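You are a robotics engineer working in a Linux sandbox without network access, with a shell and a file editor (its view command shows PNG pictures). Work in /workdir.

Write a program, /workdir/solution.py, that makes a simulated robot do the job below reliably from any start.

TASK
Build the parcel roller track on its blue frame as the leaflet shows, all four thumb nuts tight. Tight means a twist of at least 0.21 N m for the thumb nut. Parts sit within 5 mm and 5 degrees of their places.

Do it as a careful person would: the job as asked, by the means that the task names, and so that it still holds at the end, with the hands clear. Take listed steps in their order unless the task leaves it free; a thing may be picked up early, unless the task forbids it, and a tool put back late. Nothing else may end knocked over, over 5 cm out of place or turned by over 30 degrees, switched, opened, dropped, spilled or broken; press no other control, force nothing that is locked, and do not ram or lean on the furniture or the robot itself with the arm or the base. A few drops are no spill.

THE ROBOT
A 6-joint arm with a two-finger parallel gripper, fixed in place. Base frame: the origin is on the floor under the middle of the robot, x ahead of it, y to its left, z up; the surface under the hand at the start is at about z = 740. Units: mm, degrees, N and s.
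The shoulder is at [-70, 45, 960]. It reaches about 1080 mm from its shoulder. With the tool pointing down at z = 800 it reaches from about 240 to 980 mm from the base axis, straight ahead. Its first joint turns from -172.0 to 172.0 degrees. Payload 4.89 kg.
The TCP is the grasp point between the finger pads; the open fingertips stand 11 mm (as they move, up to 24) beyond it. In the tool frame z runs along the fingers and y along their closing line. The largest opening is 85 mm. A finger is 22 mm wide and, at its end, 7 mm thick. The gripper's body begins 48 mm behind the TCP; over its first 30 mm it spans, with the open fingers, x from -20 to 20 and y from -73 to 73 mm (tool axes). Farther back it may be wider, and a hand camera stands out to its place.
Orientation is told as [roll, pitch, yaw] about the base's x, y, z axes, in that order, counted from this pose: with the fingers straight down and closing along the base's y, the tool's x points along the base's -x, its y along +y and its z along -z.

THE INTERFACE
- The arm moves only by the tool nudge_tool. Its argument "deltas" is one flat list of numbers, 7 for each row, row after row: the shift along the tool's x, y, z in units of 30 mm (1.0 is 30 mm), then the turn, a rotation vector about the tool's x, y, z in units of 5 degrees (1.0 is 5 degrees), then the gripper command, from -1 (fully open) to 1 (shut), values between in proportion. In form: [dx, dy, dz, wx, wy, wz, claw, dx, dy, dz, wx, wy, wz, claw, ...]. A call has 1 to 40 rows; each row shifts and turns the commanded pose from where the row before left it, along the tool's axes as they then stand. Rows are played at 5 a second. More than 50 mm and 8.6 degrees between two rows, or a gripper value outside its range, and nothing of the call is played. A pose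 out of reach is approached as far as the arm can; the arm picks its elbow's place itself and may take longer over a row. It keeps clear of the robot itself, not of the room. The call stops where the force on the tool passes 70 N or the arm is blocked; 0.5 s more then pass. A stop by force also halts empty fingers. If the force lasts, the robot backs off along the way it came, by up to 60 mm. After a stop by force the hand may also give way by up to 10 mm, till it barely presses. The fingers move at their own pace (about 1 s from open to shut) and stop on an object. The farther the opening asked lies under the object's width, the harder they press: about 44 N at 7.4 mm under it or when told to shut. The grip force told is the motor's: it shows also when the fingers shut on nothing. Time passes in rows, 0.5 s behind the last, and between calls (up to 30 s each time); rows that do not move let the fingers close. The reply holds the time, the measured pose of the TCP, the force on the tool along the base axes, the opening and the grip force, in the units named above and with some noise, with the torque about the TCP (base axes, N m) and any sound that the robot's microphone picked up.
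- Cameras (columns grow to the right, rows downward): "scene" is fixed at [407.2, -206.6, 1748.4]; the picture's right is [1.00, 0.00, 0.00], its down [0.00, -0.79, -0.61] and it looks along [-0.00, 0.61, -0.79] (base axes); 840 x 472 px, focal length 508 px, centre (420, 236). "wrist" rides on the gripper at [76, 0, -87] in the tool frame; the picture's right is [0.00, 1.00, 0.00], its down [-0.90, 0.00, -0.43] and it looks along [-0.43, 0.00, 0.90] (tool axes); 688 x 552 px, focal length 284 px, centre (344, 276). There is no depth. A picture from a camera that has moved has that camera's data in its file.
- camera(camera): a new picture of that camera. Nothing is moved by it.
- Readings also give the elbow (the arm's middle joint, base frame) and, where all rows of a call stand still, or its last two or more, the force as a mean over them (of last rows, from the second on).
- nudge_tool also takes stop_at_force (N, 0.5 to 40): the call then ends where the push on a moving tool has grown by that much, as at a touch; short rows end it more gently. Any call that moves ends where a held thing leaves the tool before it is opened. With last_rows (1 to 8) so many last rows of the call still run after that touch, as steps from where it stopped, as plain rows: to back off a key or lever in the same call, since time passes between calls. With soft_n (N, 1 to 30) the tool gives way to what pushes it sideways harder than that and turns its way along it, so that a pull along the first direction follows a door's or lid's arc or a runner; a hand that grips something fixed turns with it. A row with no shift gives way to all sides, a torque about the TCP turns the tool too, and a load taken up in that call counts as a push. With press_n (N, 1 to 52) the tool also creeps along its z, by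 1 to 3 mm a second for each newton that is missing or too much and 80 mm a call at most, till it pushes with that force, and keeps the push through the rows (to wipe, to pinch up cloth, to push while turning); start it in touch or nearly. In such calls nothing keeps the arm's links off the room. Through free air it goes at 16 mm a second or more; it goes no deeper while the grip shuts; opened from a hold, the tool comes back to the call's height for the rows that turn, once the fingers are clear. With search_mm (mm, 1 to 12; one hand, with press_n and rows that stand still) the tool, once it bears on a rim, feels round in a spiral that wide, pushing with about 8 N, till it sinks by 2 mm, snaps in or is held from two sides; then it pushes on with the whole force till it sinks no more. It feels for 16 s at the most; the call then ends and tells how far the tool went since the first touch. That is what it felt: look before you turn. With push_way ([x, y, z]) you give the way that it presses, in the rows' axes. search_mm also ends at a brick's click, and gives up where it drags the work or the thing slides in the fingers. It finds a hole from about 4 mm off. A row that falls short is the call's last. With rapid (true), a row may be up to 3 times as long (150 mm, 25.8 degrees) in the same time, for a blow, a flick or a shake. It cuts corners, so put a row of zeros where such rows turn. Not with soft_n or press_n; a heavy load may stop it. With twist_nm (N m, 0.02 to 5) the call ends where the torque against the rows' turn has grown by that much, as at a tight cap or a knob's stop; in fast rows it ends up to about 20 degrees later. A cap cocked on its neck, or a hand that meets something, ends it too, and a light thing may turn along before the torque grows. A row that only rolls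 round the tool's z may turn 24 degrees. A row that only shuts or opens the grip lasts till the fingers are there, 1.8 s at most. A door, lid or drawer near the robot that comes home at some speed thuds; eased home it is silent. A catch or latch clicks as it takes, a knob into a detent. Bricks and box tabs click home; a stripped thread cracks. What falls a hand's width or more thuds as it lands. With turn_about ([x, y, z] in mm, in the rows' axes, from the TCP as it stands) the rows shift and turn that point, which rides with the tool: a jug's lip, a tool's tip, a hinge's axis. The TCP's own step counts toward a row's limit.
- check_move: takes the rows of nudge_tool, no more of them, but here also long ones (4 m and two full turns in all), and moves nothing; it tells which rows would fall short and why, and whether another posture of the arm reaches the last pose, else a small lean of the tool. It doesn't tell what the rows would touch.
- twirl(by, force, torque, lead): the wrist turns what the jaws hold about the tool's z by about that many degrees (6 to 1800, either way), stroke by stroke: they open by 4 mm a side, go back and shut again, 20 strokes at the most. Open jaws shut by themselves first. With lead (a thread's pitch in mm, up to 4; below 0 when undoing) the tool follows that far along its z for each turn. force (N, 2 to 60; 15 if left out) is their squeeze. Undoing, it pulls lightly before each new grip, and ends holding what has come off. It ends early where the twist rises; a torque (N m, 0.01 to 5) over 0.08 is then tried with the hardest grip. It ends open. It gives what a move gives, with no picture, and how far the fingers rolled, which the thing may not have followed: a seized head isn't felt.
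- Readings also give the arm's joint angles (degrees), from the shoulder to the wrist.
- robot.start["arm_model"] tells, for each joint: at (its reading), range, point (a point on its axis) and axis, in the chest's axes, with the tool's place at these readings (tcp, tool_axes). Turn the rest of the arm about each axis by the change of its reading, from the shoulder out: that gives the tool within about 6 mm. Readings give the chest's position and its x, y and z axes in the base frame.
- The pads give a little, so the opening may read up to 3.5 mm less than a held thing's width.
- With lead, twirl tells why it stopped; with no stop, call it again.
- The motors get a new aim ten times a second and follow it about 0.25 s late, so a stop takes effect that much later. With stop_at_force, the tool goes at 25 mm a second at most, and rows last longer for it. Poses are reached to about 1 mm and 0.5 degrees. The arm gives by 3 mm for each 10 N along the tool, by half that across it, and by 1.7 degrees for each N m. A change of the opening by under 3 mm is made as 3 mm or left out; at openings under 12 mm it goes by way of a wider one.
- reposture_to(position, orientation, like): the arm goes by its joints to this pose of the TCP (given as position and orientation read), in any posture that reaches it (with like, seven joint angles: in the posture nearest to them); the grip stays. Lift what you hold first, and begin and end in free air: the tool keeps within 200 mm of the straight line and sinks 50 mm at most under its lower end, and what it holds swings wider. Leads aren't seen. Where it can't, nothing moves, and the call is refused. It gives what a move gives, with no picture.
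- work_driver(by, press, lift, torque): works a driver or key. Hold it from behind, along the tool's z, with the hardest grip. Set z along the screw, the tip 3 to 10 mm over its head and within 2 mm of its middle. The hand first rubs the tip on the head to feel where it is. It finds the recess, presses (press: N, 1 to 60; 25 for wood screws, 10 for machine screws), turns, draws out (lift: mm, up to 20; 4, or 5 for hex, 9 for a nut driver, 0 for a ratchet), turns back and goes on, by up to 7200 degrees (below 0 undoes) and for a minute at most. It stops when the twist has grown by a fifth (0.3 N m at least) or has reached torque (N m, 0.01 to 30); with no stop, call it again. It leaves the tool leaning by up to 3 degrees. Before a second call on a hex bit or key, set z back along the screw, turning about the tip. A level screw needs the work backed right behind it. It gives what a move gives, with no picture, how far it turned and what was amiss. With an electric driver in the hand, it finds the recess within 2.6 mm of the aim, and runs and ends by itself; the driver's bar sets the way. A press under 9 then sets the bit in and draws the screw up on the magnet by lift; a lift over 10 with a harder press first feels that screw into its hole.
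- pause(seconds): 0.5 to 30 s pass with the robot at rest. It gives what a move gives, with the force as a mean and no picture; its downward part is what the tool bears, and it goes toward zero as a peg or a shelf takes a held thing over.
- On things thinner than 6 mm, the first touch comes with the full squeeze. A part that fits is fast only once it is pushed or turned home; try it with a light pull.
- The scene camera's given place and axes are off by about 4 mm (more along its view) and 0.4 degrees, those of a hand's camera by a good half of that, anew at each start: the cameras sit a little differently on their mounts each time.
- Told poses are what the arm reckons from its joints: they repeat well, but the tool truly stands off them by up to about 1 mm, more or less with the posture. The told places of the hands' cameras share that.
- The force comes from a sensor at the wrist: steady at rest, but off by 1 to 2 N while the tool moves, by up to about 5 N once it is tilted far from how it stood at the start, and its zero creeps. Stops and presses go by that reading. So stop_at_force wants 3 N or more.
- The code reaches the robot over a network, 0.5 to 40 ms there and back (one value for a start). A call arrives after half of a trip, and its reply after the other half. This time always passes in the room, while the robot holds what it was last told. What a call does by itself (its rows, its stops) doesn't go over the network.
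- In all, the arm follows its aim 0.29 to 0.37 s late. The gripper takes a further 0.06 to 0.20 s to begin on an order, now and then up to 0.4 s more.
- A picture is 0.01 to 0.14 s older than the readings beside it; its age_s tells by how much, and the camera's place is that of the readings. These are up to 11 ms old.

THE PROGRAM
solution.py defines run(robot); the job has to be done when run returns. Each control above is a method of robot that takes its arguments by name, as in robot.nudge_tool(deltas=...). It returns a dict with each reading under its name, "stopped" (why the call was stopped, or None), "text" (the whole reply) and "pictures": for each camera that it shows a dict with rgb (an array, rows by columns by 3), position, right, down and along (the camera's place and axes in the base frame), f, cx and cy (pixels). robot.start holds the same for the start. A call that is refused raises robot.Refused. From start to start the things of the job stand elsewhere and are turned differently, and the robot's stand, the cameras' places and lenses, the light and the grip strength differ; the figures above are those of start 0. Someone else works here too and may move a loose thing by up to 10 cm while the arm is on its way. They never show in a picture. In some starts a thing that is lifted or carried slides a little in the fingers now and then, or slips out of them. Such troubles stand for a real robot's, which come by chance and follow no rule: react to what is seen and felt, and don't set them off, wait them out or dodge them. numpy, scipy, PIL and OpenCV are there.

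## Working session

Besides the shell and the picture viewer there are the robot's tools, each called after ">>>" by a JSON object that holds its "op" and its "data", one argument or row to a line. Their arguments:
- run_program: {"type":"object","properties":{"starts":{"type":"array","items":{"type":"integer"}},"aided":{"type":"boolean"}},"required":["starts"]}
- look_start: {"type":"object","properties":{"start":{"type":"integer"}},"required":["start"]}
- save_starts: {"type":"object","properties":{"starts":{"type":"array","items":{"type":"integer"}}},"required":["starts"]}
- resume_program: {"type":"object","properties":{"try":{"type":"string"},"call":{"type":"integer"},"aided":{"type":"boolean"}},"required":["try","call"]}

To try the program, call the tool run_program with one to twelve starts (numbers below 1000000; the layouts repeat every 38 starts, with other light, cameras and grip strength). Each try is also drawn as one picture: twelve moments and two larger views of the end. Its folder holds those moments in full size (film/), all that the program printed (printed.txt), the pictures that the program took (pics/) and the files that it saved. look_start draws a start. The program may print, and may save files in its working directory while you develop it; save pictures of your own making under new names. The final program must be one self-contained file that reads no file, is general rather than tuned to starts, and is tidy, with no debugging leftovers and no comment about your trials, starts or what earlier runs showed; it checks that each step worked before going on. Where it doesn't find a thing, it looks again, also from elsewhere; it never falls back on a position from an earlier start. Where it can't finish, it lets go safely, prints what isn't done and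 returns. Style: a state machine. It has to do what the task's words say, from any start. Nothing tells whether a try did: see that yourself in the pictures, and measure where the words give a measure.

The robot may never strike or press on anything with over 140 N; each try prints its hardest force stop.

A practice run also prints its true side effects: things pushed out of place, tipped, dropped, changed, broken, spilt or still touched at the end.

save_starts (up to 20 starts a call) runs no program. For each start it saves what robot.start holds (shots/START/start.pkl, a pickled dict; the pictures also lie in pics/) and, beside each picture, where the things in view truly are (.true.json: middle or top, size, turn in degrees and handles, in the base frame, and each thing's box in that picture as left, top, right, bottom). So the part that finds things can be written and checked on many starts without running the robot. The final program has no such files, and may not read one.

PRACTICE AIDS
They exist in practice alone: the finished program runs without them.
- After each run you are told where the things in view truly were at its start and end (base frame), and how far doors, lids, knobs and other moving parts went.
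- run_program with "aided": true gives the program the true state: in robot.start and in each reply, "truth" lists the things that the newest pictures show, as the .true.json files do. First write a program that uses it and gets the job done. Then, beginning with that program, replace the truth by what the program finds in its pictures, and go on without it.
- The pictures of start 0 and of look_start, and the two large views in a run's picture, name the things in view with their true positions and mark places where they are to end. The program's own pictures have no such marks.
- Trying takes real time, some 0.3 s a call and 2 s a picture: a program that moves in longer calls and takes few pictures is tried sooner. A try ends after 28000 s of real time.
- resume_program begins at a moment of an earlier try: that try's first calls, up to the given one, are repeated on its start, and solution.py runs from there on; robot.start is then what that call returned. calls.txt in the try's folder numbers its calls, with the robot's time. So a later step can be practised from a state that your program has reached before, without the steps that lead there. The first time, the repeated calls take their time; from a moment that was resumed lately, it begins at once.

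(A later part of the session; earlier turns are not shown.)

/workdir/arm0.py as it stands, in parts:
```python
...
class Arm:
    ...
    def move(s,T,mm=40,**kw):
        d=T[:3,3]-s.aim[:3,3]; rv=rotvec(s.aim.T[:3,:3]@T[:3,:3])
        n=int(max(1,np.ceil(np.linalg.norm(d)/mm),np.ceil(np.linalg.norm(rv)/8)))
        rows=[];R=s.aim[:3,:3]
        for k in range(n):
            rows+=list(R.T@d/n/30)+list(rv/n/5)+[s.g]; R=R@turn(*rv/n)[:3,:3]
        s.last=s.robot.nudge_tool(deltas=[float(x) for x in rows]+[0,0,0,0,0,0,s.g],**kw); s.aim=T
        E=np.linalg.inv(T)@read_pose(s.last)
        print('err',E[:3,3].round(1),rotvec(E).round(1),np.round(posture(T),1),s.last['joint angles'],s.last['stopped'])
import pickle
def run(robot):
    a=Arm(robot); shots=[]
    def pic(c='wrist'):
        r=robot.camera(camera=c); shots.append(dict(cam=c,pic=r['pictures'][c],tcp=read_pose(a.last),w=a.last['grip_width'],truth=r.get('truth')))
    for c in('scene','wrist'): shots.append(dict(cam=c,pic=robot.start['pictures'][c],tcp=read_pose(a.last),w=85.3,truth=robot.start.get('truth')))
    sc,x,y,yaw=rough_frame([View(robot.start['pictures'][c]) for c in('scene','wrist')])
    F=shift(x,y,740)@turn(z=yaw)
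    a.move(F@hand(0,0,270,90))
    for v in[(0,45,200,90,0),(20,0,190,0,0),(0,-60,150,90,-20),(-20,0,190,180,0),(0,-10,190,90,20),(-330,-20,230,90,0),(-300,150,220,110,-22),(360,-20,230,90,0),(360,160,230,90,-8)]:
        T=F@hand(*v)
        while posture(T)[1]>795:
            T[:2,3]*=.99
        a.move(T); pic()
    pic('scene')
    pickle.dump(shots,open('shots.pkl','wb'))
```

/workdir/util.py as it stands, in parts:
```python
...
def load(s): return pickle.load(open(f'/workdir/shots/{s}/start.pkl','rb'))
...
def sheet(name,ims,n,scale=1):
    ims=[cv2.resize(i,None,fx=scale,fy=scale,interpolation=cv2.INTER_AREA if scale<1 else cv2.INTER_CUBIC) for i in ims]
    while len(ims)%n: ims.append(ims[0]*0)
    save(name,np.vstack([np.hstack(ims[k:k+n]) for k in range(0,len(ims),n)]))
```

View /workdir/v/a.png

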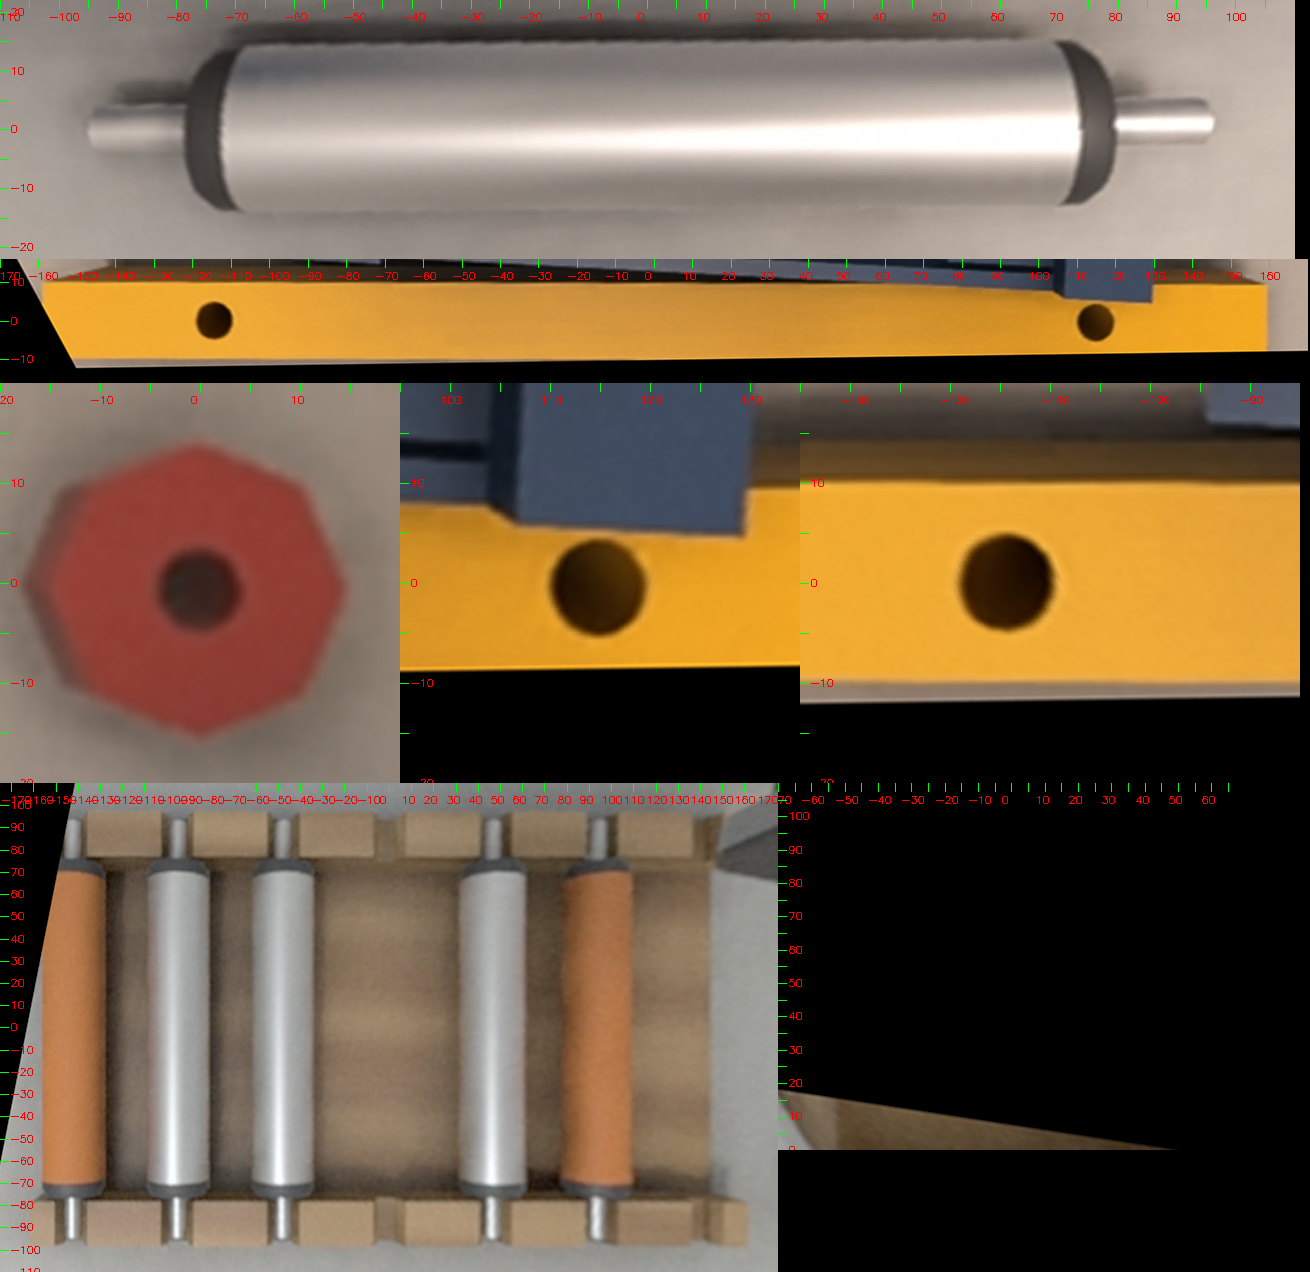

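```bash
cd /workdir; python3 - <<'E'
s=open('arm0.py').read()
s=s.replace("[(0,45,200,90,0),(20,0,190,0,0),(0,-60,150,90,-20),(-20,0,190,180,0),(0,-10,190,90,20),(-330,-20,230,90,0),(-300,150,220,110,-22),(360,-20,230,90,0),(360,160,230,90,-8)]",
"[(0,30,210,90,0),(130,0,170,0,0),(0,-60,150,90,-20),(-130,0,170,180,0),(0,-10,190,90,20),(-350,-110,230,90,8),(-350,60,230,90,0),(-300,190,200,110,-20),(0,120,220,90,-15),(370,150,230,90,-5),(370,-80,230,90,5)]")
s=s.replace("+[0,0,0,0,0,0,s.g],**kw)","+[0,0,0,0,0,0,s.g]*2,**kw)")
s=s.replace("        print('err'","        if abs(E[:3,3]).max()>2: print('err'")
open('arm0.py','w').write(s)
E
cat core0.py arm0.py > solution.py
```

```text
(no output)
```

>>> {"op": "run_program", "data": {
  "starts": [42,45,46,48,52,54,58,66,72,75],
  "aided": true
}}

```text
start 42: the program ran to its end; ended at 32 s after 24 calls; force stops 0; side effects: none; picture: runs/007_start42/film.png
truly, at the start (base frame, mm): steel roller middle [788.0, 453.0, 757.0], turned 93.0 degrees; steel roller middle [476.0, 549.0, 763.0], turned -8.0 degrees; steel roller middle [571.0, 535.0, 763.0], turned -8.0 degrees; brake roller middle [597.0, 130.0, 754.0], turned 21.0 degrees; steel roller middle [523.0, 542.0, 763.0], turned -8.0 degrees; steel roller middle [618.0, 528.0, 763.0], turned -8.0 degrees; brake roller middle [429.0, 556.0, 763.0], turned -8.0 degrees; guide bar middle [585.0, -90.0, 750.0], turned 5.0 degrees; guide bar middle [582.0, -142.0, 750.0], turned 0.0 degrees; end stop middle [655.0, -219.0, 790.0], turned -105.0 degrees; thumb nut middle [507.0, -255.0, 749.0], turned 173.0 degrees; thumb nut middle [583.0, -304.0, 749.0], turned 133.0 degrees; thumb nut middle [841.0, -150.0, 749.0], turned -7.0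 degrees; thumb nut middle [784.0, -310.0, 749.0], turned -63.0 degrees; slotted block middle [655.0, -219.0, 755.0], turned -105.0 degrees
truly, at the end (base frame, mm): steel roller middle [788.0, 453.0, 757.0], turned 93.0 degrees; steel roller middle [476.0, 549.0, 763.0], turned -8.0 degrees; steel roller middle [571.0, 535.0, 763.0], turned -8.0 degrees; brake roller middle [597.0, 130.0, 754.0], turned 21.0 degrees; steel roller middle [523.0, 542.0, 763.0], turned -8.0 degrees; steel roller middle [618.0, 528.0, 763.0], turned -8.0 degrees; brake roller middle [429.0, 556.0, 763.0], turned -8.0 degrees; guide bar middle [585.0, -90.0, 750.0], turned 5.0 degrees; guide bar middle [582.0, -142.0, 750.0], turned 0.0 degrees; end stop middle [655.0, -219.0, 790.0], turned -105.0 degrees; thumb nut middle [507.0, -255.0, 749.0], turned 173.0 degrees; thumb nut middle [583.0, -304.0, 749.0], turned 133.0 degrees; thumb nut middle [841.0, -150.0, 749.0], turned -7.0 degrees; thumb nut middle [784.0, -310.0, 749.0], turned -63.0 degrees; slotted block middle [655.0, -219.0, 755.0], turned -105.0 degrees

start 45: the program ran to its end; ended at 33 s after 24 calls; force stops 0; side effects: none; picture: runs/007_start45/film.png
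truly, at the start (base frame, mm): steel roller middle [723.0, -361.0, 757.0], turned 17.0 degrees; steel roller middle [529.0, -108.0, 763.0], turned -55.0 degrees; steel roller middle [584.0, -187.0, 763.0], turned -55.0 degrees; brake roller middle [639.0, -265.0, 763.0], turned -55.0 degrees; steel roller middle [557.0, -148.0, 763.0], turned -55.0 degrees; steel roller middle [304.0, -245.0, 754.0], turned 163.0 degrees; brake roller middle [502.0, -69.0, 763.0], turned -55.0 degrees; guide bar middle [164.0, -598.0, 750.0], turned -30.0 degrees; guide bar middle [347.0, -448.0, 750.0], turned 39.0 degrees; end stop middle [201.0, -817.0, 790.0], turned -154.0 degrees; thumb nut middle [-89.0, -707.0, 749.0], turned -108.0 degrees; thumb nut middle [83.0, -784.0, 749.0], turned 158.0 degrees; thumb nut middle [216.0, -481.0, 749.0], turned 160.0 degrees; thumb nut middle [5.0, -745.0, 749.0], turned 35.0 degrees; roller cradle middle [584.0, -187.0, 754.0], turned -55.0 degrees; leaflet middle [520.0, -667.0, 873.0], turned -128.0 degrees
truly, at the end (base frame, mm): steel roller middle [723.0, -361.0, 757.0], turned 17.0 degrees; steel roller middle [529.0, -108.0, 763.0], turned -55.0 degrees; steel roller middle [584.0, -187.0, 763.0], turned -55.0 degrees; steel roller middle [557.0, -148.0, 763.0], turned -55.0 degrees; steel roller middle [304.0, -245.0, 754.0], turned 163.0 degrees; brake roller middle [502.0, -69.0, 763.0], turned -55.0 degrees; guide bar middle [164.0, -598.0, 750.0], turned -30.0 degrees; guide bar middle [347.0, -448.0, 750.0], turned 39.0 degrees; end stop middle [201.0, -817.0, 790.0], turned -154.0 degrees; thumb nut middle [-89.0, -707.0, 749.0], turned -108.0 degrees; thumb nut middle [83.0, -784.0, 749.0], turned 158.0 degrees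; thumb nut middle [216.0, -481.0, 749.0], turned 160.0 degrees; thumb nut middle [5.0, -745.0, 749.0], turned 35.0 degrees; slotted block middle [201.0, -817.0, 755.0], turned -154.0 degrees

start 46: the program ran to its end; ended at 34 s after 24 calls; force stops 0; side effects: none; picture: runs/007_start46/film.png
truly, at the start (base frame, mm): steel roller middle [802.0, -379.0, 754.0], turned 121.0 degrees; steel roller middle [462.0, -91.0, 754.0], turned 138.0 degrees; steel roller middle [622.0, -198.0, 763.0], turned -45.0 degrees; brake roller middle [690.0, -266.0, 763.0], turned -45.0 degrees; steel roller middle [472.0, -379.0, 759.0], turned 110.0 degrees; steel roller middle [656.0, -232.0, 763.0], turned -45.0 degrees; brake roller middle [521.0, -97.0, 763.0], turned -45.0 degrees; guide bar middle [247.0, -591.0, 750.0], turned 127.0 degrees; guide bar middle [187.0, -633.0, 750.0], turned -45.0 degrees; end stop middle [167.0, -725.0, 790.0], turned -107.0 degrees; thumb nut middle [-17.0, -628.0, 749.0], turned 124.0 degrees; thumb nut middle [231.0, -817.0, 749.0], turned -169.0 degrees; thumb nut middle [53.0, -654.0, 749.0], turned 162.0 degrees; thumb nut middle [19.0, -539.0, 749.0], turned 98.0 degrees; slotted block middle [167.0, -725.0, 755.0], turned -107.0 degrees
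truly, at the end (base frame, mm): steel roller middle [802.0, -379.0, 754.0], turned 121.0 degrees; steel roller middle [462.0, -91.0, 754.0], turned 138.0 degrees; steel roller middle [622.0, -198.0, 763.0], turned -45.0 degrees; brake roller middle [690.0, -266.0, 763.0], turned -45.0 degrees; steel roller middle [472.0, -379.0, 759.0], turned 110.0 degrees; steel roller middle [656.0, -232.0, 763.0], turned -45.0 degrees; brake roller middle [521.0, -97.0, 763.0], turned -45.0 degrees; guide bar middle [247.0, -591.0, 750.0], turned 127.0 degrees; guide bar middle [187.0, -633.0, 750.0], turned -45.0 degrees; end stop middle [167.0, -725.0, 790.0], turned -107.0 degrees; thumb nut middle [-17.0, -628.0, 749.0], turned 124.0 degrees; thumb nut middle [231.0, -817.0, 749.0], turned -169.0 degrees; thumb nut middle [53.0, -654.0, 749.0], turned 162.0 degrees; thumb nut middle [19.0, -539.0, 749.0], turned 98.0 degrees; slotted block middle [167.0, -725.0, 755.0], turned -107.0 degrees

start 48: the program ran to its end; ended at 34 s after 24 calls; force stops 0; side effects: none; picture: runs/007_start48/film.png
truly, at the start (base frame, mm): steel roller middle [314.0, 765.0, 759.0], turned -36.0 degrees; steel roller middle [114.0, 634.0, 763.0], turned 41.0 degrees; steel roller middle [160.0, 410.0, 754.0], turned -126.0 degrees; brake roller middle [264.0, 820.0, 759.0], turned 132.0 degrees; steel roller middle [150.0, 665.0, 763.0], turned 41.0 degrees; steel roller middle [298.0, 447.0, 754.0], turned -172.0 degrees; brake roller middle [78.0, 602.0, 763.0], turned 41.0 degrees; guide bar middle [542.0, 231.0, 750.0], turned 48.0 degrees; guide bar middle [562.0, 187.0, 750.0], turned 45.0 degrees; end stop middle [601.0, 124.0, 790.0], turned -50.0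 degrees; thumb nut middle [376.0, 148.0, 749.0], turned 146.0 degrees; thumb nut middle [539.0, 12.0, 749.0], turned 145.0 degrees; thumb nut middle [675.0, 61.0, 749.0], turned -158.0 degrees; thumb nut middle [509.0, 61.0, 749.0], turned 41.0 degrees; slotted block middle [601.0, 124.0, 755.0], turned -50.0 degrees
truly, at the end (base frame, mm): steel roller middle [314.0, 765.0, 759.0], turned -36.0 degrees; steel roller middle [114.0, 634.0, 763.0], turned 41.0 degrees; steel roller middle [160.0, 410.0, 754.0], turned -126.0 degrees; brake roller middle [264.0, 820.0, 759.0], turned 132.0 degrees; steel roller middle [150.0, 665.0, 763.0], turned 41.0 degrees; steel roller middle [298.0, 447.0, 754.0], turned -172.0 degrees; brake roller middle [78.0, 602.0, 763.0], turned 41.0 degrees; guide bar middle [542.0, 231.0, 750.0], turned 48.0 degrees; guide bar middle [562.0, 187.0, 750.0], turned 45.0 degrees; end stop middle [601.0, 124.0, 790.0], turned -50.0 degrees; thumb nut middle [376.0, 148.0, 749.0], turned 146.0 degrees; thumb nut middle [539.0, 12.0, 749.0], turned 145.0 degrees; thumb nut middle [675.0, 61.0, 749.0], turned -158.0 degrees; thumb nut middle [509.0, 61.0, 749.0], turned 41.0 degrees; slotted block middle [601.0, 124.0, 755.0], turned -50.0 degrees

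start 52: the program ran to its end; ended at 34 s after 24 calls; force stops 0; side effects: none; picture: runs/007_start52/film.png
truly, at the start (base frame, mm): steel roller middle [367.0, 890.0, 754.0], turned 101.0 degrees; steel roller middle [88.0, 710.0, 763.0], turned 39.0 degrees; steel roller middle [163.0, 770.0, 763.0], turned 39.0 degrees; brake roller middle [237.0, 830.0, 763.0], turned 39.0 degrees; steel roller middle [314.0, 516.0, 754.0], turned -92.0 degrees; steel roller middle [200.0, 800.0, 763.0], turned 39.0 degrees; brake roller middle [51.0, 680.0, 763.0], turned 39.0 degrees; guide bar middle [503.0, 286.0, 750.0], turned -134.0 degrees; guide bar middle [660.0, 346.0, 750.0], turned -130.0 degrees; end stop middle [692.0, 255.0, 790.0], turned -48.0 degrees; thumb nut middle [551.0, 100.0, 749.0], turned -123.0 degrees; thumb nut middle [602.0, 165.0, 749.0], turned 82.0 degrees; thumb nut middle [680.0, 66.0, 749.0], turned -88.0 degrees; thumb nut middle [492.0, 192.0, 749.0], turned -68.0 degrees; slotted block middle [692.0, 255.0, 755.0], turned -48.0 degrees
truly, at the end (base frame, mm): steel roller middle [367.0, 890.0, 754.0], turned 101.0 degrees; steel roller middle [88.0, 710.0, 763.0], turned 39.0 degrees; steel roller middle [163.0, 770.0, 763.0], turned 39.0 degrees; brake roller middle [237.0, 830.0, 763.0], turned 39.0 degrees; steel roller middle [314.0, 516.0, 754.0], turned -92.0 degrees; steel roller middle [200.0, 800.0, 763.0], turned 39.0 degrees; brake roller middle [51.0, 680.0, 763.0], turned 39.0 degrees; guide bar middle [503.0, 286.0, 750.0], turned -134.0 degrees; guide bar middle [660.0, 346.0, 750.0], turned -130.0 degrees; end stop middle [692.0, 255.0, 790.0], turned -48.0 degrees; thumb nut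 middle [551.0, 100.0, 749.0], turned -123.0 degrees; thumb nut middle [602.0, 165.0, 749.0], turned 82.0 degrees; thumb nut middle [680.0, 66.0, 749.0], turned -88.0 degrees; thumb nut middle [492.0, 192.0, 749.0], turned -68.0 degrees; slotted block middle [692.0, 255.0, 755.0], turned -48.0 degrees

start 54: the program ran to its end; ended at 34 s after 24 calls; force stops 0; side effects: none; picture: runs/007_start54/film.png
truly, at the start (base frame, mm): steel roller middle [836.0, 356.0, 754.0], turned 76.0 degrees; steel roller middle [505.0, 305.0, 763.0], turned 2.0 degrees; steel roller middle [601.0, 308.0, 763.0], turned 2.0 degrees; brake roller middle [788.0, 258.0, 758.0], turned -87.0 degrees; steel roller middle [553.0, 306.0, 763.0], turned 2.0 degrees; steel roller middle [649.0, 309.0, 763.0], turned 2.0 degrees; brake roller middle [457.0, 303.0, 763.0], turned 2.0 degrees; guide bar middle [547.0, -241.0, 750.0], turned -5.0 degrees; guide bar middle [554.0, -310.0, 750.0], turned -6.0 degrees; end stop middle [651.0, -405.0, 790.0], turned -85.0 degrees; thumb nut middle [475.0, -398.0, 749.0], turned 36.0 degrees; thumb nut middle [628.0, -26.0, 749.0], turned -130.0 degrees; thumb nut middle [466.0, -82.0, 749.0], turned -129.0 degrees; thumb nut middle [758.0, -347.0, 749.0], turned 59.0 degrees; slotted block middle [651.0, -405.0, 755.0], turned -85.0 degrees
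truly, at the end (base frame, mm): steel roller middle [505.0, 305.0, 763.0], turned 2.0 degrees; brake roller middle [457.0, 303.0, 763.0], turned 2.0 degrees; guide bar middle [547.0, -241.0, 750.0], turned -5.0 degrees; guide bar middle [554.0, -310.0, 750.0], turned -6.0 degrees; end stop middle [651.0, -405.0, 790.0], turned -85.0 degrees; thumb nut middle [475.0, -398.0, 749.0], turned 36.0 degrees; thumb nut middle [628.0, -26.0, 749.0], turned -130.0 degrees; thumb nut middle [466.0, -82.0, 749.0], turned -129.0 degrees; thumb nut middle [758.0, -347.0, 749.0], turned 59.0 degrees; slotted block middle [651.0, -405.0, 755.0], turned -85.0 degrees

start 58: the program ran to its end; ended at 32 s after 24 calls; force stops 0; side effects: none; picture: runs/007_start58/film.png
truly, at the start (base frame, mm): steel roller middle [216.0, 849.0, 757.0], turned -161.0 degrees; steel roller middle [294.0, 486.0, 754.0], turned 64.0 degrees; steel roller middle [195.0, 388.0, 754.0], turned 60.0 degrees; brake roller middle [158.0, 775.0, 763.0], turned 45.0 degrees; steel roller middle [57.0, 673.0, 763.0], turned 45.0 degrees; steel roller middle [125.0, 741.0, 763.0], turned 45.0 degrees; brake roller middle [-11.0, 605.0, 763.0], turned 45.0 degrees; guide bar middle [533.0, 283.0, 750.0], turned 45.0 degrees; guide bar middle [557.0, 218.0, 750.0], turned 35.0 degrees; end stop middle [696.0, 201.0, 790.0], turned -57.0 degrees; thumb nut middle [310.0, 320.0, 749.0], turned 158.0 degrees; thumb nut middle [452.0, 366.0, 749.0], turned 2.0 degrees; thumb nut middle [613.0, 39.0, 749.0], turned 69.0 degrees; thumb nut middle [696.0, 447.0, 749.0], turned -137.0 degrees; leaflet middle [544.0, 678.0, 873.0], turned -31.0 degrees; slotted block middle [696.0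, 201.0, 755.0], turned -57.0 degrees
truly, at the end (base frame, mm): steel roller middle [216.0, 849.0, 757.0], turned -161.0 degrees; steel roller middle [294.0, 486.0, 754.0], turned 64.0 degrees; steel roller middle [195.0, 388.0, 754.0], turned 60.0 degrees; brake roller middle [158.0, 775.0, 763.0], turned 45.0 degrees; steel roller middle [57.0, 673.0, 763.0], turned 45.0 degrees; steel roller middle [125.0, 741.0, 763.0], turned 45.0 degrees; brake roller middle [-11.0, 605.0, 763.0], turned 45.0 degrees; guide bar middle [533.0, 283.0, 750.0], turned 45.0 degrees; guide bar middle [557.0, 218.0, 750.0], turned 35.0 degrees; end stop middle [696.0, 201.0, 790.0], turned -57.0 degrees; thumb nut middle [310.0, 320.0, 749.0], turned 158.0 degrees; thumb nut middle [452.0, 366.0, 749.0], turned 2.0 degrees; thumb nut middle [613.0, 39.0, 749.0], turned 69.0 degrees; thumb nut middle [696.0, 447.0, 749.0], turned -137.0 degrees; slotted block middle [696.0, 201.0, 755.0], turned -57.0 degrees

start 66: the program ran to its end; ended at 33 s after 24 calls; force stops 0; side effects: none; picture: runs/007_start66/film.png
truly, at the start (base frame, mm): steel roller middle [296.0, 857.0, 758.0], turned -46.0 degrees; steel roller middle [90.0, 674.0, 763.0], turned 50.0 degrees; steel roller middle [151.0, 747.0, 763.0], turned 50.0 degrees; brake roller middle [356.0, 541.0, 754.0], turned 89.0 degrees; steel roller middle [120.0, 710.0, 763.0], turned 50.0 degrees; steel roller middle [182.0, 784.0, 763.0], turned 50.0 degrees; brake roller middle [82.0, 578.0, 757.0], turned -143.0 degrees; guide bar middle [544.0, 335.0, 750.0], turned 35.0 degrees; guide bar middle [582.0, 271.0, 750.0], turned 46.0 degrees; end stop middle [735.0, 316.0, 790.0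], turned -25.0 degrees; thumb nut middle [363.0, 324.0, 749.0], turned 123.0 degrees; thumb nut middle [650.0, 62.0, 749.0], turned 57.0 degrees; thumb nut middle [632.0, 147.0, 749.0], turned -100.0 degrees; thumb nut middle [534.0, 146.0, 749.0], turned 86.0 degrees
truly, at the end (base frame, mm): steel roller middle [296.0, 857.0, 758.0], turned -46.0 degrees; steel roller middle [90.0, 674.0, 763.0], turned 50.0 degrees; steel roller middle [151.0, 747.0, 763.0], turned 50.0 degrees; brake roller middle [356.0, 541.0, 754.0], turned 89.0 degrees; steel roller middle [120.0, 710.0, 763.0], turned 50.0 degrees; steel roller middle [182.0, 784.0, 763.0], turned 50.0 degrees; brake roller middle [82.0, 578.0, 757.0], turned -143.0 degrees; guide bar middle [544.0, 335.0, 750.0], turned 35.0 degrees; guide bar middle [582.0, 271.0, 750.0], turned 46.0 degrees; end stop middle [735.0, 316.0, 790.0], turned -25.0 degrees; thumb nut middle [363.0, 324.0, 749.0], turned 123.0 degrees; thumb nut middle [650.0, 62.0, 749.0], turned 57.0 degrees; thumb nut middle [632.0, 147.0, 749.0], turned -100.0 degrees; thumb nut middle [534.0, 146.0, 749.0], turned 86.0 degrees; slotted block middle [735.0, 316.0, 755.0], turned -25.0 degrees

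start 72: the program ran to its end; ended at 34 s after 24 calls; force stops 0; side effects: none; picture: runs/007_start72/film.png
truly, at the start (base frame, mm): steel roller middle [866.0, 485.0, 757.0], turned 155.0 degrees; steel roller middle [442.0, 216.0, 754.0], turned -171.0 degrees; steel roller middle [686.0, 477.0, 763.0], turned -4.0 degrees; brake roller middle [782.0, 470.0, 763.0], turned -4.0 degrees; steel roller middle [639.0, 481.0, 763.0], turned -4.0 degrees; steel roller middle [734.0, 474.0, 763.0], turned -4.0 degrees; brake roller middle [543.0, 488.0, 763.0], turned -4.0 degrees; guide bar middle [560.0, -102.0, 750.0], turned -5.0 degrees; guide bar middle [554.0, -161.0, 750.0], turned 2.0 degrees; end stop middle [574.0, -240.0, 790.0], turned -110.0 degrees; thumb nut middle [409.0, -6.0, 749.0], turned -109.0 degrees; thumb nut middle [786.0, -355.0, 749.0], turned 123.0 degrees; thumb nut middle [573.0, -22.0, 749.0], turned 78.0 degrees; thumb nut middle [668.0, -329.0, 749.0], turned 141.0 degrees; roller cradle middle [686.0, 477.0, 754.0], turned -4.0 degrees
truly, at the end (base frame, mm): steel roller middle [866.0, 485.0, 757.0], turned 155.0 degrees; steel roller middle [686.0, 477.0, 763.0], turned -4.0 degrees; brake roller middle [782.0, 470.0, 763.0], turned -4.0 degrees; steel roller middle [639.0, 481.0, 763.0], turned -4.0 degrees; steel roller middle [734.0, 474.0, 763.0], turned -4.0 degrees; brake roller middle [543.0, 488.0, 763.0], turned -4.0 degrees; guide bar middle [560.0, -102.0, 750.0], turned -5.0 degrees; guide bar middle [554.0, -161.0, 750.0], turned 2.0 degrees; end stop middle [574.0, -240.0, 790.0], turned -110.0 degrees; thumb nut middle [409.0, -6.0, 749.0], turned -109.0 degrees; thumb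 nut middle [786.0, -355.0, 749.0], turned 123.0 degrees; thumb nut middle [573.0, -22.0, 749.0], turned 78.0 degrees; thumb nut middle [668.0, -329.0, 749.0], turned 141.0 degrees; slotted block middle [574.0, -240.0, 755.0], turned -110.0 degrees

start 75: the program ran to its end; ended at 33 s after 24 calls; force stops 0; side effects: none; picture: runs/007_start75/film.png
truly, at the start (base frame, mm): steel roller middle [885.0, 573.0, 754.0], turned -108.0 degrees; steel roller middle [508.0, 589.0, 763.0], turned 1.0 degrees; steel roller middle [815.0, 336.0, 754.0], turned -2.0 degrees; brake roller middle [699.0, 593.0, 763.0], turned 1.0 degrees; steel roller middle [556.0, 590.0, 763.0], turned 1.0 degrees; steel roller middle [651.0, 592.0, 763.0], turned 1.0 degrees; brake roller middle [460.0, 588.0, 763.0], turned 1.0 degrees; guide bar middle [644.0, -21.0, 750.0], turned 179.0 degrees; guide bar middle [615.0, -68.0, 750.0], turned 1.0 degrees; end stop middle [688.0, -136.0, 790.0], turned -94.0 degrees; thumb nut middle [539.0, -253.0, 749.0], turned -47.0 degrees; thumb nut middle [633.0, 168.0, 749.0], turned 31.0 degrees; thumb nut middle [598.0, -238.0, 749.0], turned 97.0 degrees; thumb nut middle [477.0, -120.0, 749.0], turned -172.0 degrees; slotted block middle [688.0, -136.0, 755.0], turned -94.0 degrees
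truly, at the end (base frame, mm): steel roller middle [885.0, 573.0, 754.0], turned -108.0 degrees; steel roller middle [508.0, 589.0, 763.0], turned 1.0 degrees; steel roller middle [815.0, 336.0, 754.0], turned -2.0 degrees; brake roller middle [699.0, 593.0, 763.0], turned 1.0 degrees; steel roller middle [556.0, 590.0, 763.0], turned 1.0 degrees; steel roller middle [651.0, 592.0, 763.0], turned 1.0 degrees; brake roller middle [460.0, 588.0, 763.0], turned 1.0 degrees; guide bar middle [644.0, -21.0, 750.0], turned 179.0 degrees; guide bar middle [615.0, -68.0, 750.0], turned 1.0 degrees; end stop middle [688.0, -136.0, 790.0], turned -94.0 degrees; thumb nut middle [539.0, -253.0, 749.0], turned -47.0 degrees; thumb nut middle [633.0, 168.0, 749.0], turned 31.0 degrees; thumb nut middle [598.0, -238.0, 749.0], turned 97.0 degrees; thumb nut middle [477.0, -120.0, 749.0], turned -172.0 degrees; slotted block middle [688.0, -136.0, 755.0], turned -94.0 degrees
```

```bash
cd /workdir; mkdir -p src; cat > src/a_geometry.py <<'E'
"""Builds the parcel roller track that the leaflet shows.

The program is a state machine (see Job). It finds the bolted frame, calibrates the wrist camera
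on it and maps the bench. Then it fetches the parts in the leaflet's order, measures how each sits
in the fingers, sets it in by feel and checks it. Units are mm, degrees, N and s; poses are 4 x 4
matrices in the base frame unless a name or a comment says otherwise.
"""
import itertools
from dataclasses import dataclass
from functools import cached_property, lru_cache

import cv2
import numpy as np
from numpy.linalg import inv, norm
from scipy.spatial import ConvexHull
from scipy.spatial.transform import Rotation

# ------------------------------------------------------------------------------------ geometry


def shift(x=0.0, y=0.0, z=0.0):
    pose = np.eye(4)
    pose[:3, 3] = x, y, z
    return pose


def turn(x=0.0, y=0.0, z=0.0):
    """The pose of a rotation vector."""
    pose = np.eye(4)
    pose[:3, :3] = cv2.Rodrigues(np.radians([x, y, z], dtype=float))[0]
    return pose


def step(delta):
    return shift(*delta[:3]) @ turn(*delta[3:6])


def gap(start, goal):
    """The shift and rotation vector, in the axes of start, that lead to goal."""
    relative = inv(start) @ goal
    return np.r_[relative[:3, 3], Rotation.from_matrix(relative[:3, :3]).as_rotvec(degrees=True)]


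def apply(pose, points):
    return np.asarray(points, float) @ pose[:3, :3].T + pose[:3, 3]


def unit(vectors):
    return vectors / np.maximum(norm(vectors, axis=-1, keepdims=True), 1e-9)


def heading(pose):
    return np.degrees(np.arctan2(pose[1, 0], pose[0, 0]))


def wrap(angle, period=360.0):
    return (angle + period / 2) % period - period / 2


def circle(radius, corners, start=0.0):
    angles = np.radians(start + np.arange(corners) * 360 / corners)
    return radius * np.c_[np.cos(angles), np.sin(angles)]


class Solid:
    """A convex body, given by its corners."""

    def __init__(self, corners):
        self.corners = np.array(corners, float)
        self.hull = ConvexHull(self.corners)
        self.planes = np.unique(self.hull.equations.round(5), axis=0)

    @cached_property
    def edges(self):
        """Points along the edges, each with the normals of the two faces that meet there."""
        rows, faces, normals = [], self.hull.simplices, self.hull.equations[:, :3]
        for i, neighbours in enumerate(self.hull.neighbors):
            for j in neighbours:
                if i < j and normals[i] @ normals[j] < 0.9999:
                    a, b = self.corners[np.intersect1d(faces[i], faces[j])]
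                    count = max(1, round(norm(b - a) / 2.5))
                    rows += [(a + (b - a) * (k + 0.5) / count, normals[i], normals[j])
                             for k in range(count)]
        return np.array(rows).transpose(1, 0, 2)

    @cached_property
    def wire(self):
        return np.vstack([self.corners, self.edges[0][::3]])

    @cached_property
    def skin(self):
        """Points that cover the surface."""
        low, high = self.corners.min(0), self.corners.max(0)
        spacing = max(4.0, norm(high - low) / 55)
        axes = [np.linspace(a, b, int((b - a) / spacing) + 2) for a, b in zip(low, high)]
        grid = np.stack(np.meshgrid(*axes), -1).reshape(-1, 3)
        depth = self.distance(grid)
        return np.vstack([self.wire, grid[(depth < 0.1) & (depth > -0.7 * spacing)]])

    def distance(self, points):
        """How far points lie outside at least; below zero inside."""
        return (points @ self.planes[:, :3].T + self.planes[:, 3]).max(1)


def prism(section, axis, low, high):
    return Solid([np.insert(point, axis, end) for point in np.array(section, float)
                  for end in (low, high)])


def box(xs, ys, zs):
    return Solid(list(itertools.product(xs, ys, zs)))


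def cloud(solids, pose):
    return apply(pose, np.vstack([solid.skin for solid in solids]))

E
cat > src/b_models.py <<'E'

# ------------------------------------------------------------------------------------ the kit
# The frame's axes start on the bench under its middle; x runs toward the end stop's pocket.
# A part's axes start at its middle; the fingers close along its y and come down its z.

BENCH_Z = 740.0
SLOT_X = 46.0 * np.arange(-3, 4)
BRAKE_SLOTS = (3, 6)
RAIL_Y, RAIL_TOP, AXLE_Z = 88.0, 45.0, 35.0
STUD_X, STUD_TOP = 115.0, 77.0
STUDS = [(x, y) for y in (RAIL_Y, -RAIL_Y) for x in (-STUD_X, STUD_X)]
POCKET_X, POCKET_TOP, POCKET_FLOOR = 174.5, 38.0, 8.0


@dataclass(eq=False)
class Shape:
    """Solids of one colour, the fittings on them, and bores (x, radius, z of the two mouths)."""
    name: str
    colour: str
    solids: list
    fittings: tuple = ()
    bores: tuple = ()

    @cached_property
    def bodies(self):
        return [*self.solids, *self.fittings]

    @cached_property
    def half(self):
        return np.abs(np.vstack([solid.corners for solid in self.bodies])).max(0)


def frame_shape():
    solids = [box((-185, -164), (-78, 78), (0, 20)), box((164, 185), (-78, 78), (0, POCKET_TOP))]
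    fittings = [prism(circle(4.2, 8) + stud, 2, RAIL_TOP, STUD_TOP) for stud in STUDS]
    for side in (-1, 1):
        solids.append(box((-185, 185), (78 * side, 98 * side), (0, 31)))
        for a, b in zip([-185, *(SLOT_X + 4.5)], [*(SLOT_X - 4.5), 185]):
            tooth = [(a, 20), (b, 20), (b, 40.5), (a, 40.5),
                     (a + 2.7 * (a > -185), RAIL_TOP), (b - 2.7 * (b < 185), RAIL_TOP)]
            solids.append(prism(tooth, 1, 78 * side, 98 * side))
        fittings += [box((x - 12, x + 12), (98 * side, 122 * side), (0, 6)) for x in (-150, 150)]
    return Shape("frame", "blue", solids, fittings)


def roller_shape(name, colour):
    return Shape(name, colour, [prism(circle(14, 32), 0, -70, 70)],
                 [prism(circle(13.5, 16), 0, -76, 76), prism(circle(4, 8), 0, -95, 95)])


def stop_shape():
    outline = [corner + np.sign(corner) * (44, 36.5) for corner in circle(6, 12, 15)]
    return Shape("end stop", "green", [prism(outline, 1, -4, 4)])


FRAME = frame_shape()
BRAKE = roller_shape("brake roller", "orange")
STEEL = roller_shape("steel roller", "grey")
ROLLERS = (BRAKE, STEEL)
BAR = Shape("guide bar", "yellow", [box((-160, 160), (-10, 10), (-10, 10))],
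            bores=[(-STUD_X, 4.8, 10), (STUD_X, 4.8, 10)])
NUT = Shape("thumb nut", "red", [prism(circle(14.6, 8, 22.5), 2, -9, 9)], bores=[(0, 4.25, 9)])
STOP = stop_shape()
STOP_STAND = Shape("slotted block", "brown",
                   [box((-60, 60), (-30, 30), (0, 8)), box((-60, 60), (-11, 11), (0, 30))])
CRADLE = Shape("cradle", "brown", [box((-162, 162), (-98, 98), (0, 6)),
                                   box((-162, 162), (78, 98), (0, 28)),
                                   box((-162, 162), (-98, -78), (0, 28))])
LEAFLET = Shape("leaflet", "ink", [prism([(0, 0), (134, 265), (193, 0)], 0, -210, 210)])

# ------------------------------------------------------------------------------------ the hand

WIDE_OPEN = 85.0
HAND_DOWN = np.diag([-1.0, 1.0, -1.0, 1.0])


def fingertip(opening):
    """How far the fingertips, which swing on links, stand beyond the TCP."""
    return np.sqrt(57.5 ** 2 - (opening / 2 - 5.7) ** 2) - 33.0


@lru_cache(maxsize=None)
def finger_solids(opening, behind=0):
    """Both fingers with their links in the tool's axes, drawn out backward by behind."""
    a, tip = opening / 2, fingertip(opening)
    pieces = [(11, [(a, tip), (a + 7.5, tip), (a, tip - 38), (a + 7.5, tip - 38)]),
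              (8, [(a + 7, tip - 7), (a + 12, tip - 22), (a + 13, tip - 38), (a + 7, tip - 38)]),
              (14, [(a + 1, tip - 38), (a + 14, tip - 38), (a + 14, tip - 52), (a + 1, tip - 52)]),
              (20, [(a + 1, tip - 48), (a + 14, tip - 48), (21, -78), (6, -78)]),
              (14, [(a + 12, tip - 44), (a + 32, tip - 44), (73, -66), (73, -78), (45, -78)])]
    return [prism([(side * y, z - back) for y, z in section for back in {0, behind}], 0, -half, half)
            for half, section in pieces for side in (-1, 1)]


PALM = [box((-20, 20), (-40, 40), (-80, -48)), prism(circle(46, 12), 2, -200, -62),
        box((35, 102), (-22, 22), (-140, -72))]

E
cat > src/c_vision.py <<'E'

# ------------------------------------------------------------------------------------ pictures


def ramp(values, zero, one):
    return np.clip((values - zero) / (one - zero), 0, 1)


def sample(image, pixels):
    """Reads an image at an array of (column, row); zero outside it."""
    flat = np.float32(pixels).reshape(-1, 2)
    padded = np.resize(flat, (len(flat) // 4096 + 1, 4096, 2)) if len(flat) > 4096 else flat[None]
    if not len(flat):
        return np.zeros(pixels.shape[:-1] + image.shape[2:], image.dtype)
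    values = cv2.remap(image, padded, None, cv2.INTER_LINEAR).reshape(-1, *image.shape[2:])
    return values[:len(flat)].reshape(pixels.shape[:-1] + image.shape[2:])


def bench_white(pictures):
    """The colour that the grey bench has in the pictures of one camera."""
    pixels = np.vstack([p["rgb"][:300:4, ::4].reshape(-1, 3) for p in pictures]).astype(np.float32)
    pixels = pixels[pixels.min(1) > 55]
    white = np.median(pixels, axis=0)
    for _ in range(3):
        tinted = pixels / white
        white = np.median(pixels[tinted.max(1) < 1.15 * tinted.min(1)], axis=0)
    return white


class View:
    """A picture with its camera's pose, its colours told relative to the bench."""

    def __init__(self, picture, white, mount=np.eye(4), opening=None):
        axes = np.column_stack([picture["right"], picture["down"], picture["along"]])
        self.told = shift(*picture["position"])
        self.told[:3, :3] = Rotation.from_matrix(axes).as_matrix()
        self.pose = self.told @ mount
        self.focal = picture["f"]
        self.centre = np.array([picture["cx"], picture["cy"]]) - 0.5
        self.rgb = picture["rgb"].astype(np.float32) / white
        self.clear = np.zeros(self.rgb.shape[:2], np.float32)
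        self.clear[3:-3, 3:-3] = 1
        self.maps = {}
        if opening is not None:
            tool = self.told @ inv(CAMERA_IN_TOOL)
            hand = self.cover(finger_solids(round(opening)) + PALM[:2], tool)
            self.clear *= 1 - cv2.dilate(hand, np.ones((7, 7)))
            self.clear[455:] = 0

    def local(self, points):
        return (points - self.pose[:3, 3]) @ self.pose[:3, :3]

    def project(self, points):
        local = self.local(points)
        return self.centre + self.focal * local[..., :2] / np.maximum(local[..., 2:], 1)

    def cover(self, solids, pose):
        """The part of the picture that the solids take up."""
        mask = np.zeros_like(self.clear)
        for solid in solids:
            points = apply(pose, solid.wire)
            points = points[self.local(points)[:, 2] > 15]
            if len(points) > 2:
                outline = cv2.convexHull(np.int32(self.project(points) * 8))
                cv2.fillConvexPoly(mask, outline, 1, shift=3)
        return mask

    @cached_property
    def tones(self):
        """Logarithms of red over green and of green over blue, and the brightest channel."""
        red, green, blue = cv2.split(cv2.GaussianBlur(self.rgb, (0, 0), 0.7) + 0.02)
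        return np.log(red / green), np.log(green / blue), np.maximum(np.maximum(red, green), blue)

    def map(self, colour):
        """How much each pixel is of that colour."""
        if colour not in self.maps:
            self.maps[colour] = np.float32(COLOURS[colour](*self.tones))
        return self.maps[colour]


CAMERA_IN_TOOL = shift(75.6, 0, -86.5) @ turn(y=-25.45) @ turn(z=90)
COLOURS = {
    "blue": lambda u, v, light: ramp(-u - v, 0.12, 0.24) * ramp(v, 0.02, -0.05),
}

E
cat > mk.sh <<'E'
cd /workdir; cat src/[a-z]_*.py > sol.py
E
sh mk.sh; cat > data.py <<'E'
from util import *
import os
def runs(): return sorted(glob.glob('/workdir/runs/007_*'))
def shots(r): return pickle.load(open(r+'/shots.pkl','rb'))
def layout(r): return int(r.split('start')[-1])%38
E
cat > t1.py <<'E'
from data import *
from sol import *
ims=[]
for r in runs()[:3]:
    S=shots(r); w=bench_white([s['pic'] for s in S[2:13]]); print(r,w)
    for k in(2,7):
        v=View(S[k]['pic'],w,opening=85.3); im=np.uint8(np.clip(v.rgb*160,0,255)); im[...,1]=np.where(v.clear>0,im[...,1],im[...,1]//2+100); ims.append(im)
    print(np.round([ (inv(s['tcp'])@View(s['pic'],w).told@inv(CAMERA_IN_TOOL))[:3,3] for s in S[1:13]],1).tolist())
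    print(np.round([ gap(s['tcp'],View(s['pic'],w).told@inv(CAMERA_IN_TOOL))[3:] for s in S[1:13]],2).mean(0))
sheet('a.png',ims,3,.6)
E
python3 t1.py
```

```text
/workdir/runs/007_start42 [124. 113. 105.]
[[0.4, 0.0, -0.2], [0.7, 0.2, 0.2], [0.3, -0.5, -0.2], [0.7, 0.5, -0.3], [-0.1, 0.3, -0.3], [0.1, 0.1, 0.2], [0.7, 0.5, 0.3], [0.9, 0.1, 0.2], [0.7, 0.4, -0.3], [0.7, 0.3, -0.3], [0.8, 0.3, -0.2], [0.5, 0.0, 0.1]]
[-0.00833333  0.03083333 -0.01166667]
/workdir/runs/007_start45 [129. 122. 112.]
[[0.7, -0.3, -0.5], [-0.1, -0.6, -0.2], [-0.7, -0.1, -0.3], [0.0, -0.7, -0.4], [0.6, 0.1, -0.2], [-0.3, -0.6, -0.2], [0.0, -1.1, -0.3], [-0.1, -0.7, -0.2], [0.2, -0.7, -0.2], [0.4, -0.8, -0.3], [0.0, -0.5, -0.1], [0.0, -0.7, -0.6]]
[ 0.10166667 -0.10166667  0.075     ]
/workdir/runs/007_start46 [122. 114. 104.]
[[0.8, -0.3, -0.0], [0.6, -0.3, -0.3], [-0.6, -0.5, -0.3], [0.6, -0.3, -0.2], [0.2, 0.7, 0.0], [0.2, -0.6, -0.2], [0.4, -0.5, -0.1], [0.3, -0.5, -0.3], [0.3, 0.0, -0.1], [0.7, -0.4, -0.4], [0.4, -0.7, -0.1], [0.1, -0.7, -0.1]]
[ 0.09       -0.04       -0.02916667]
```

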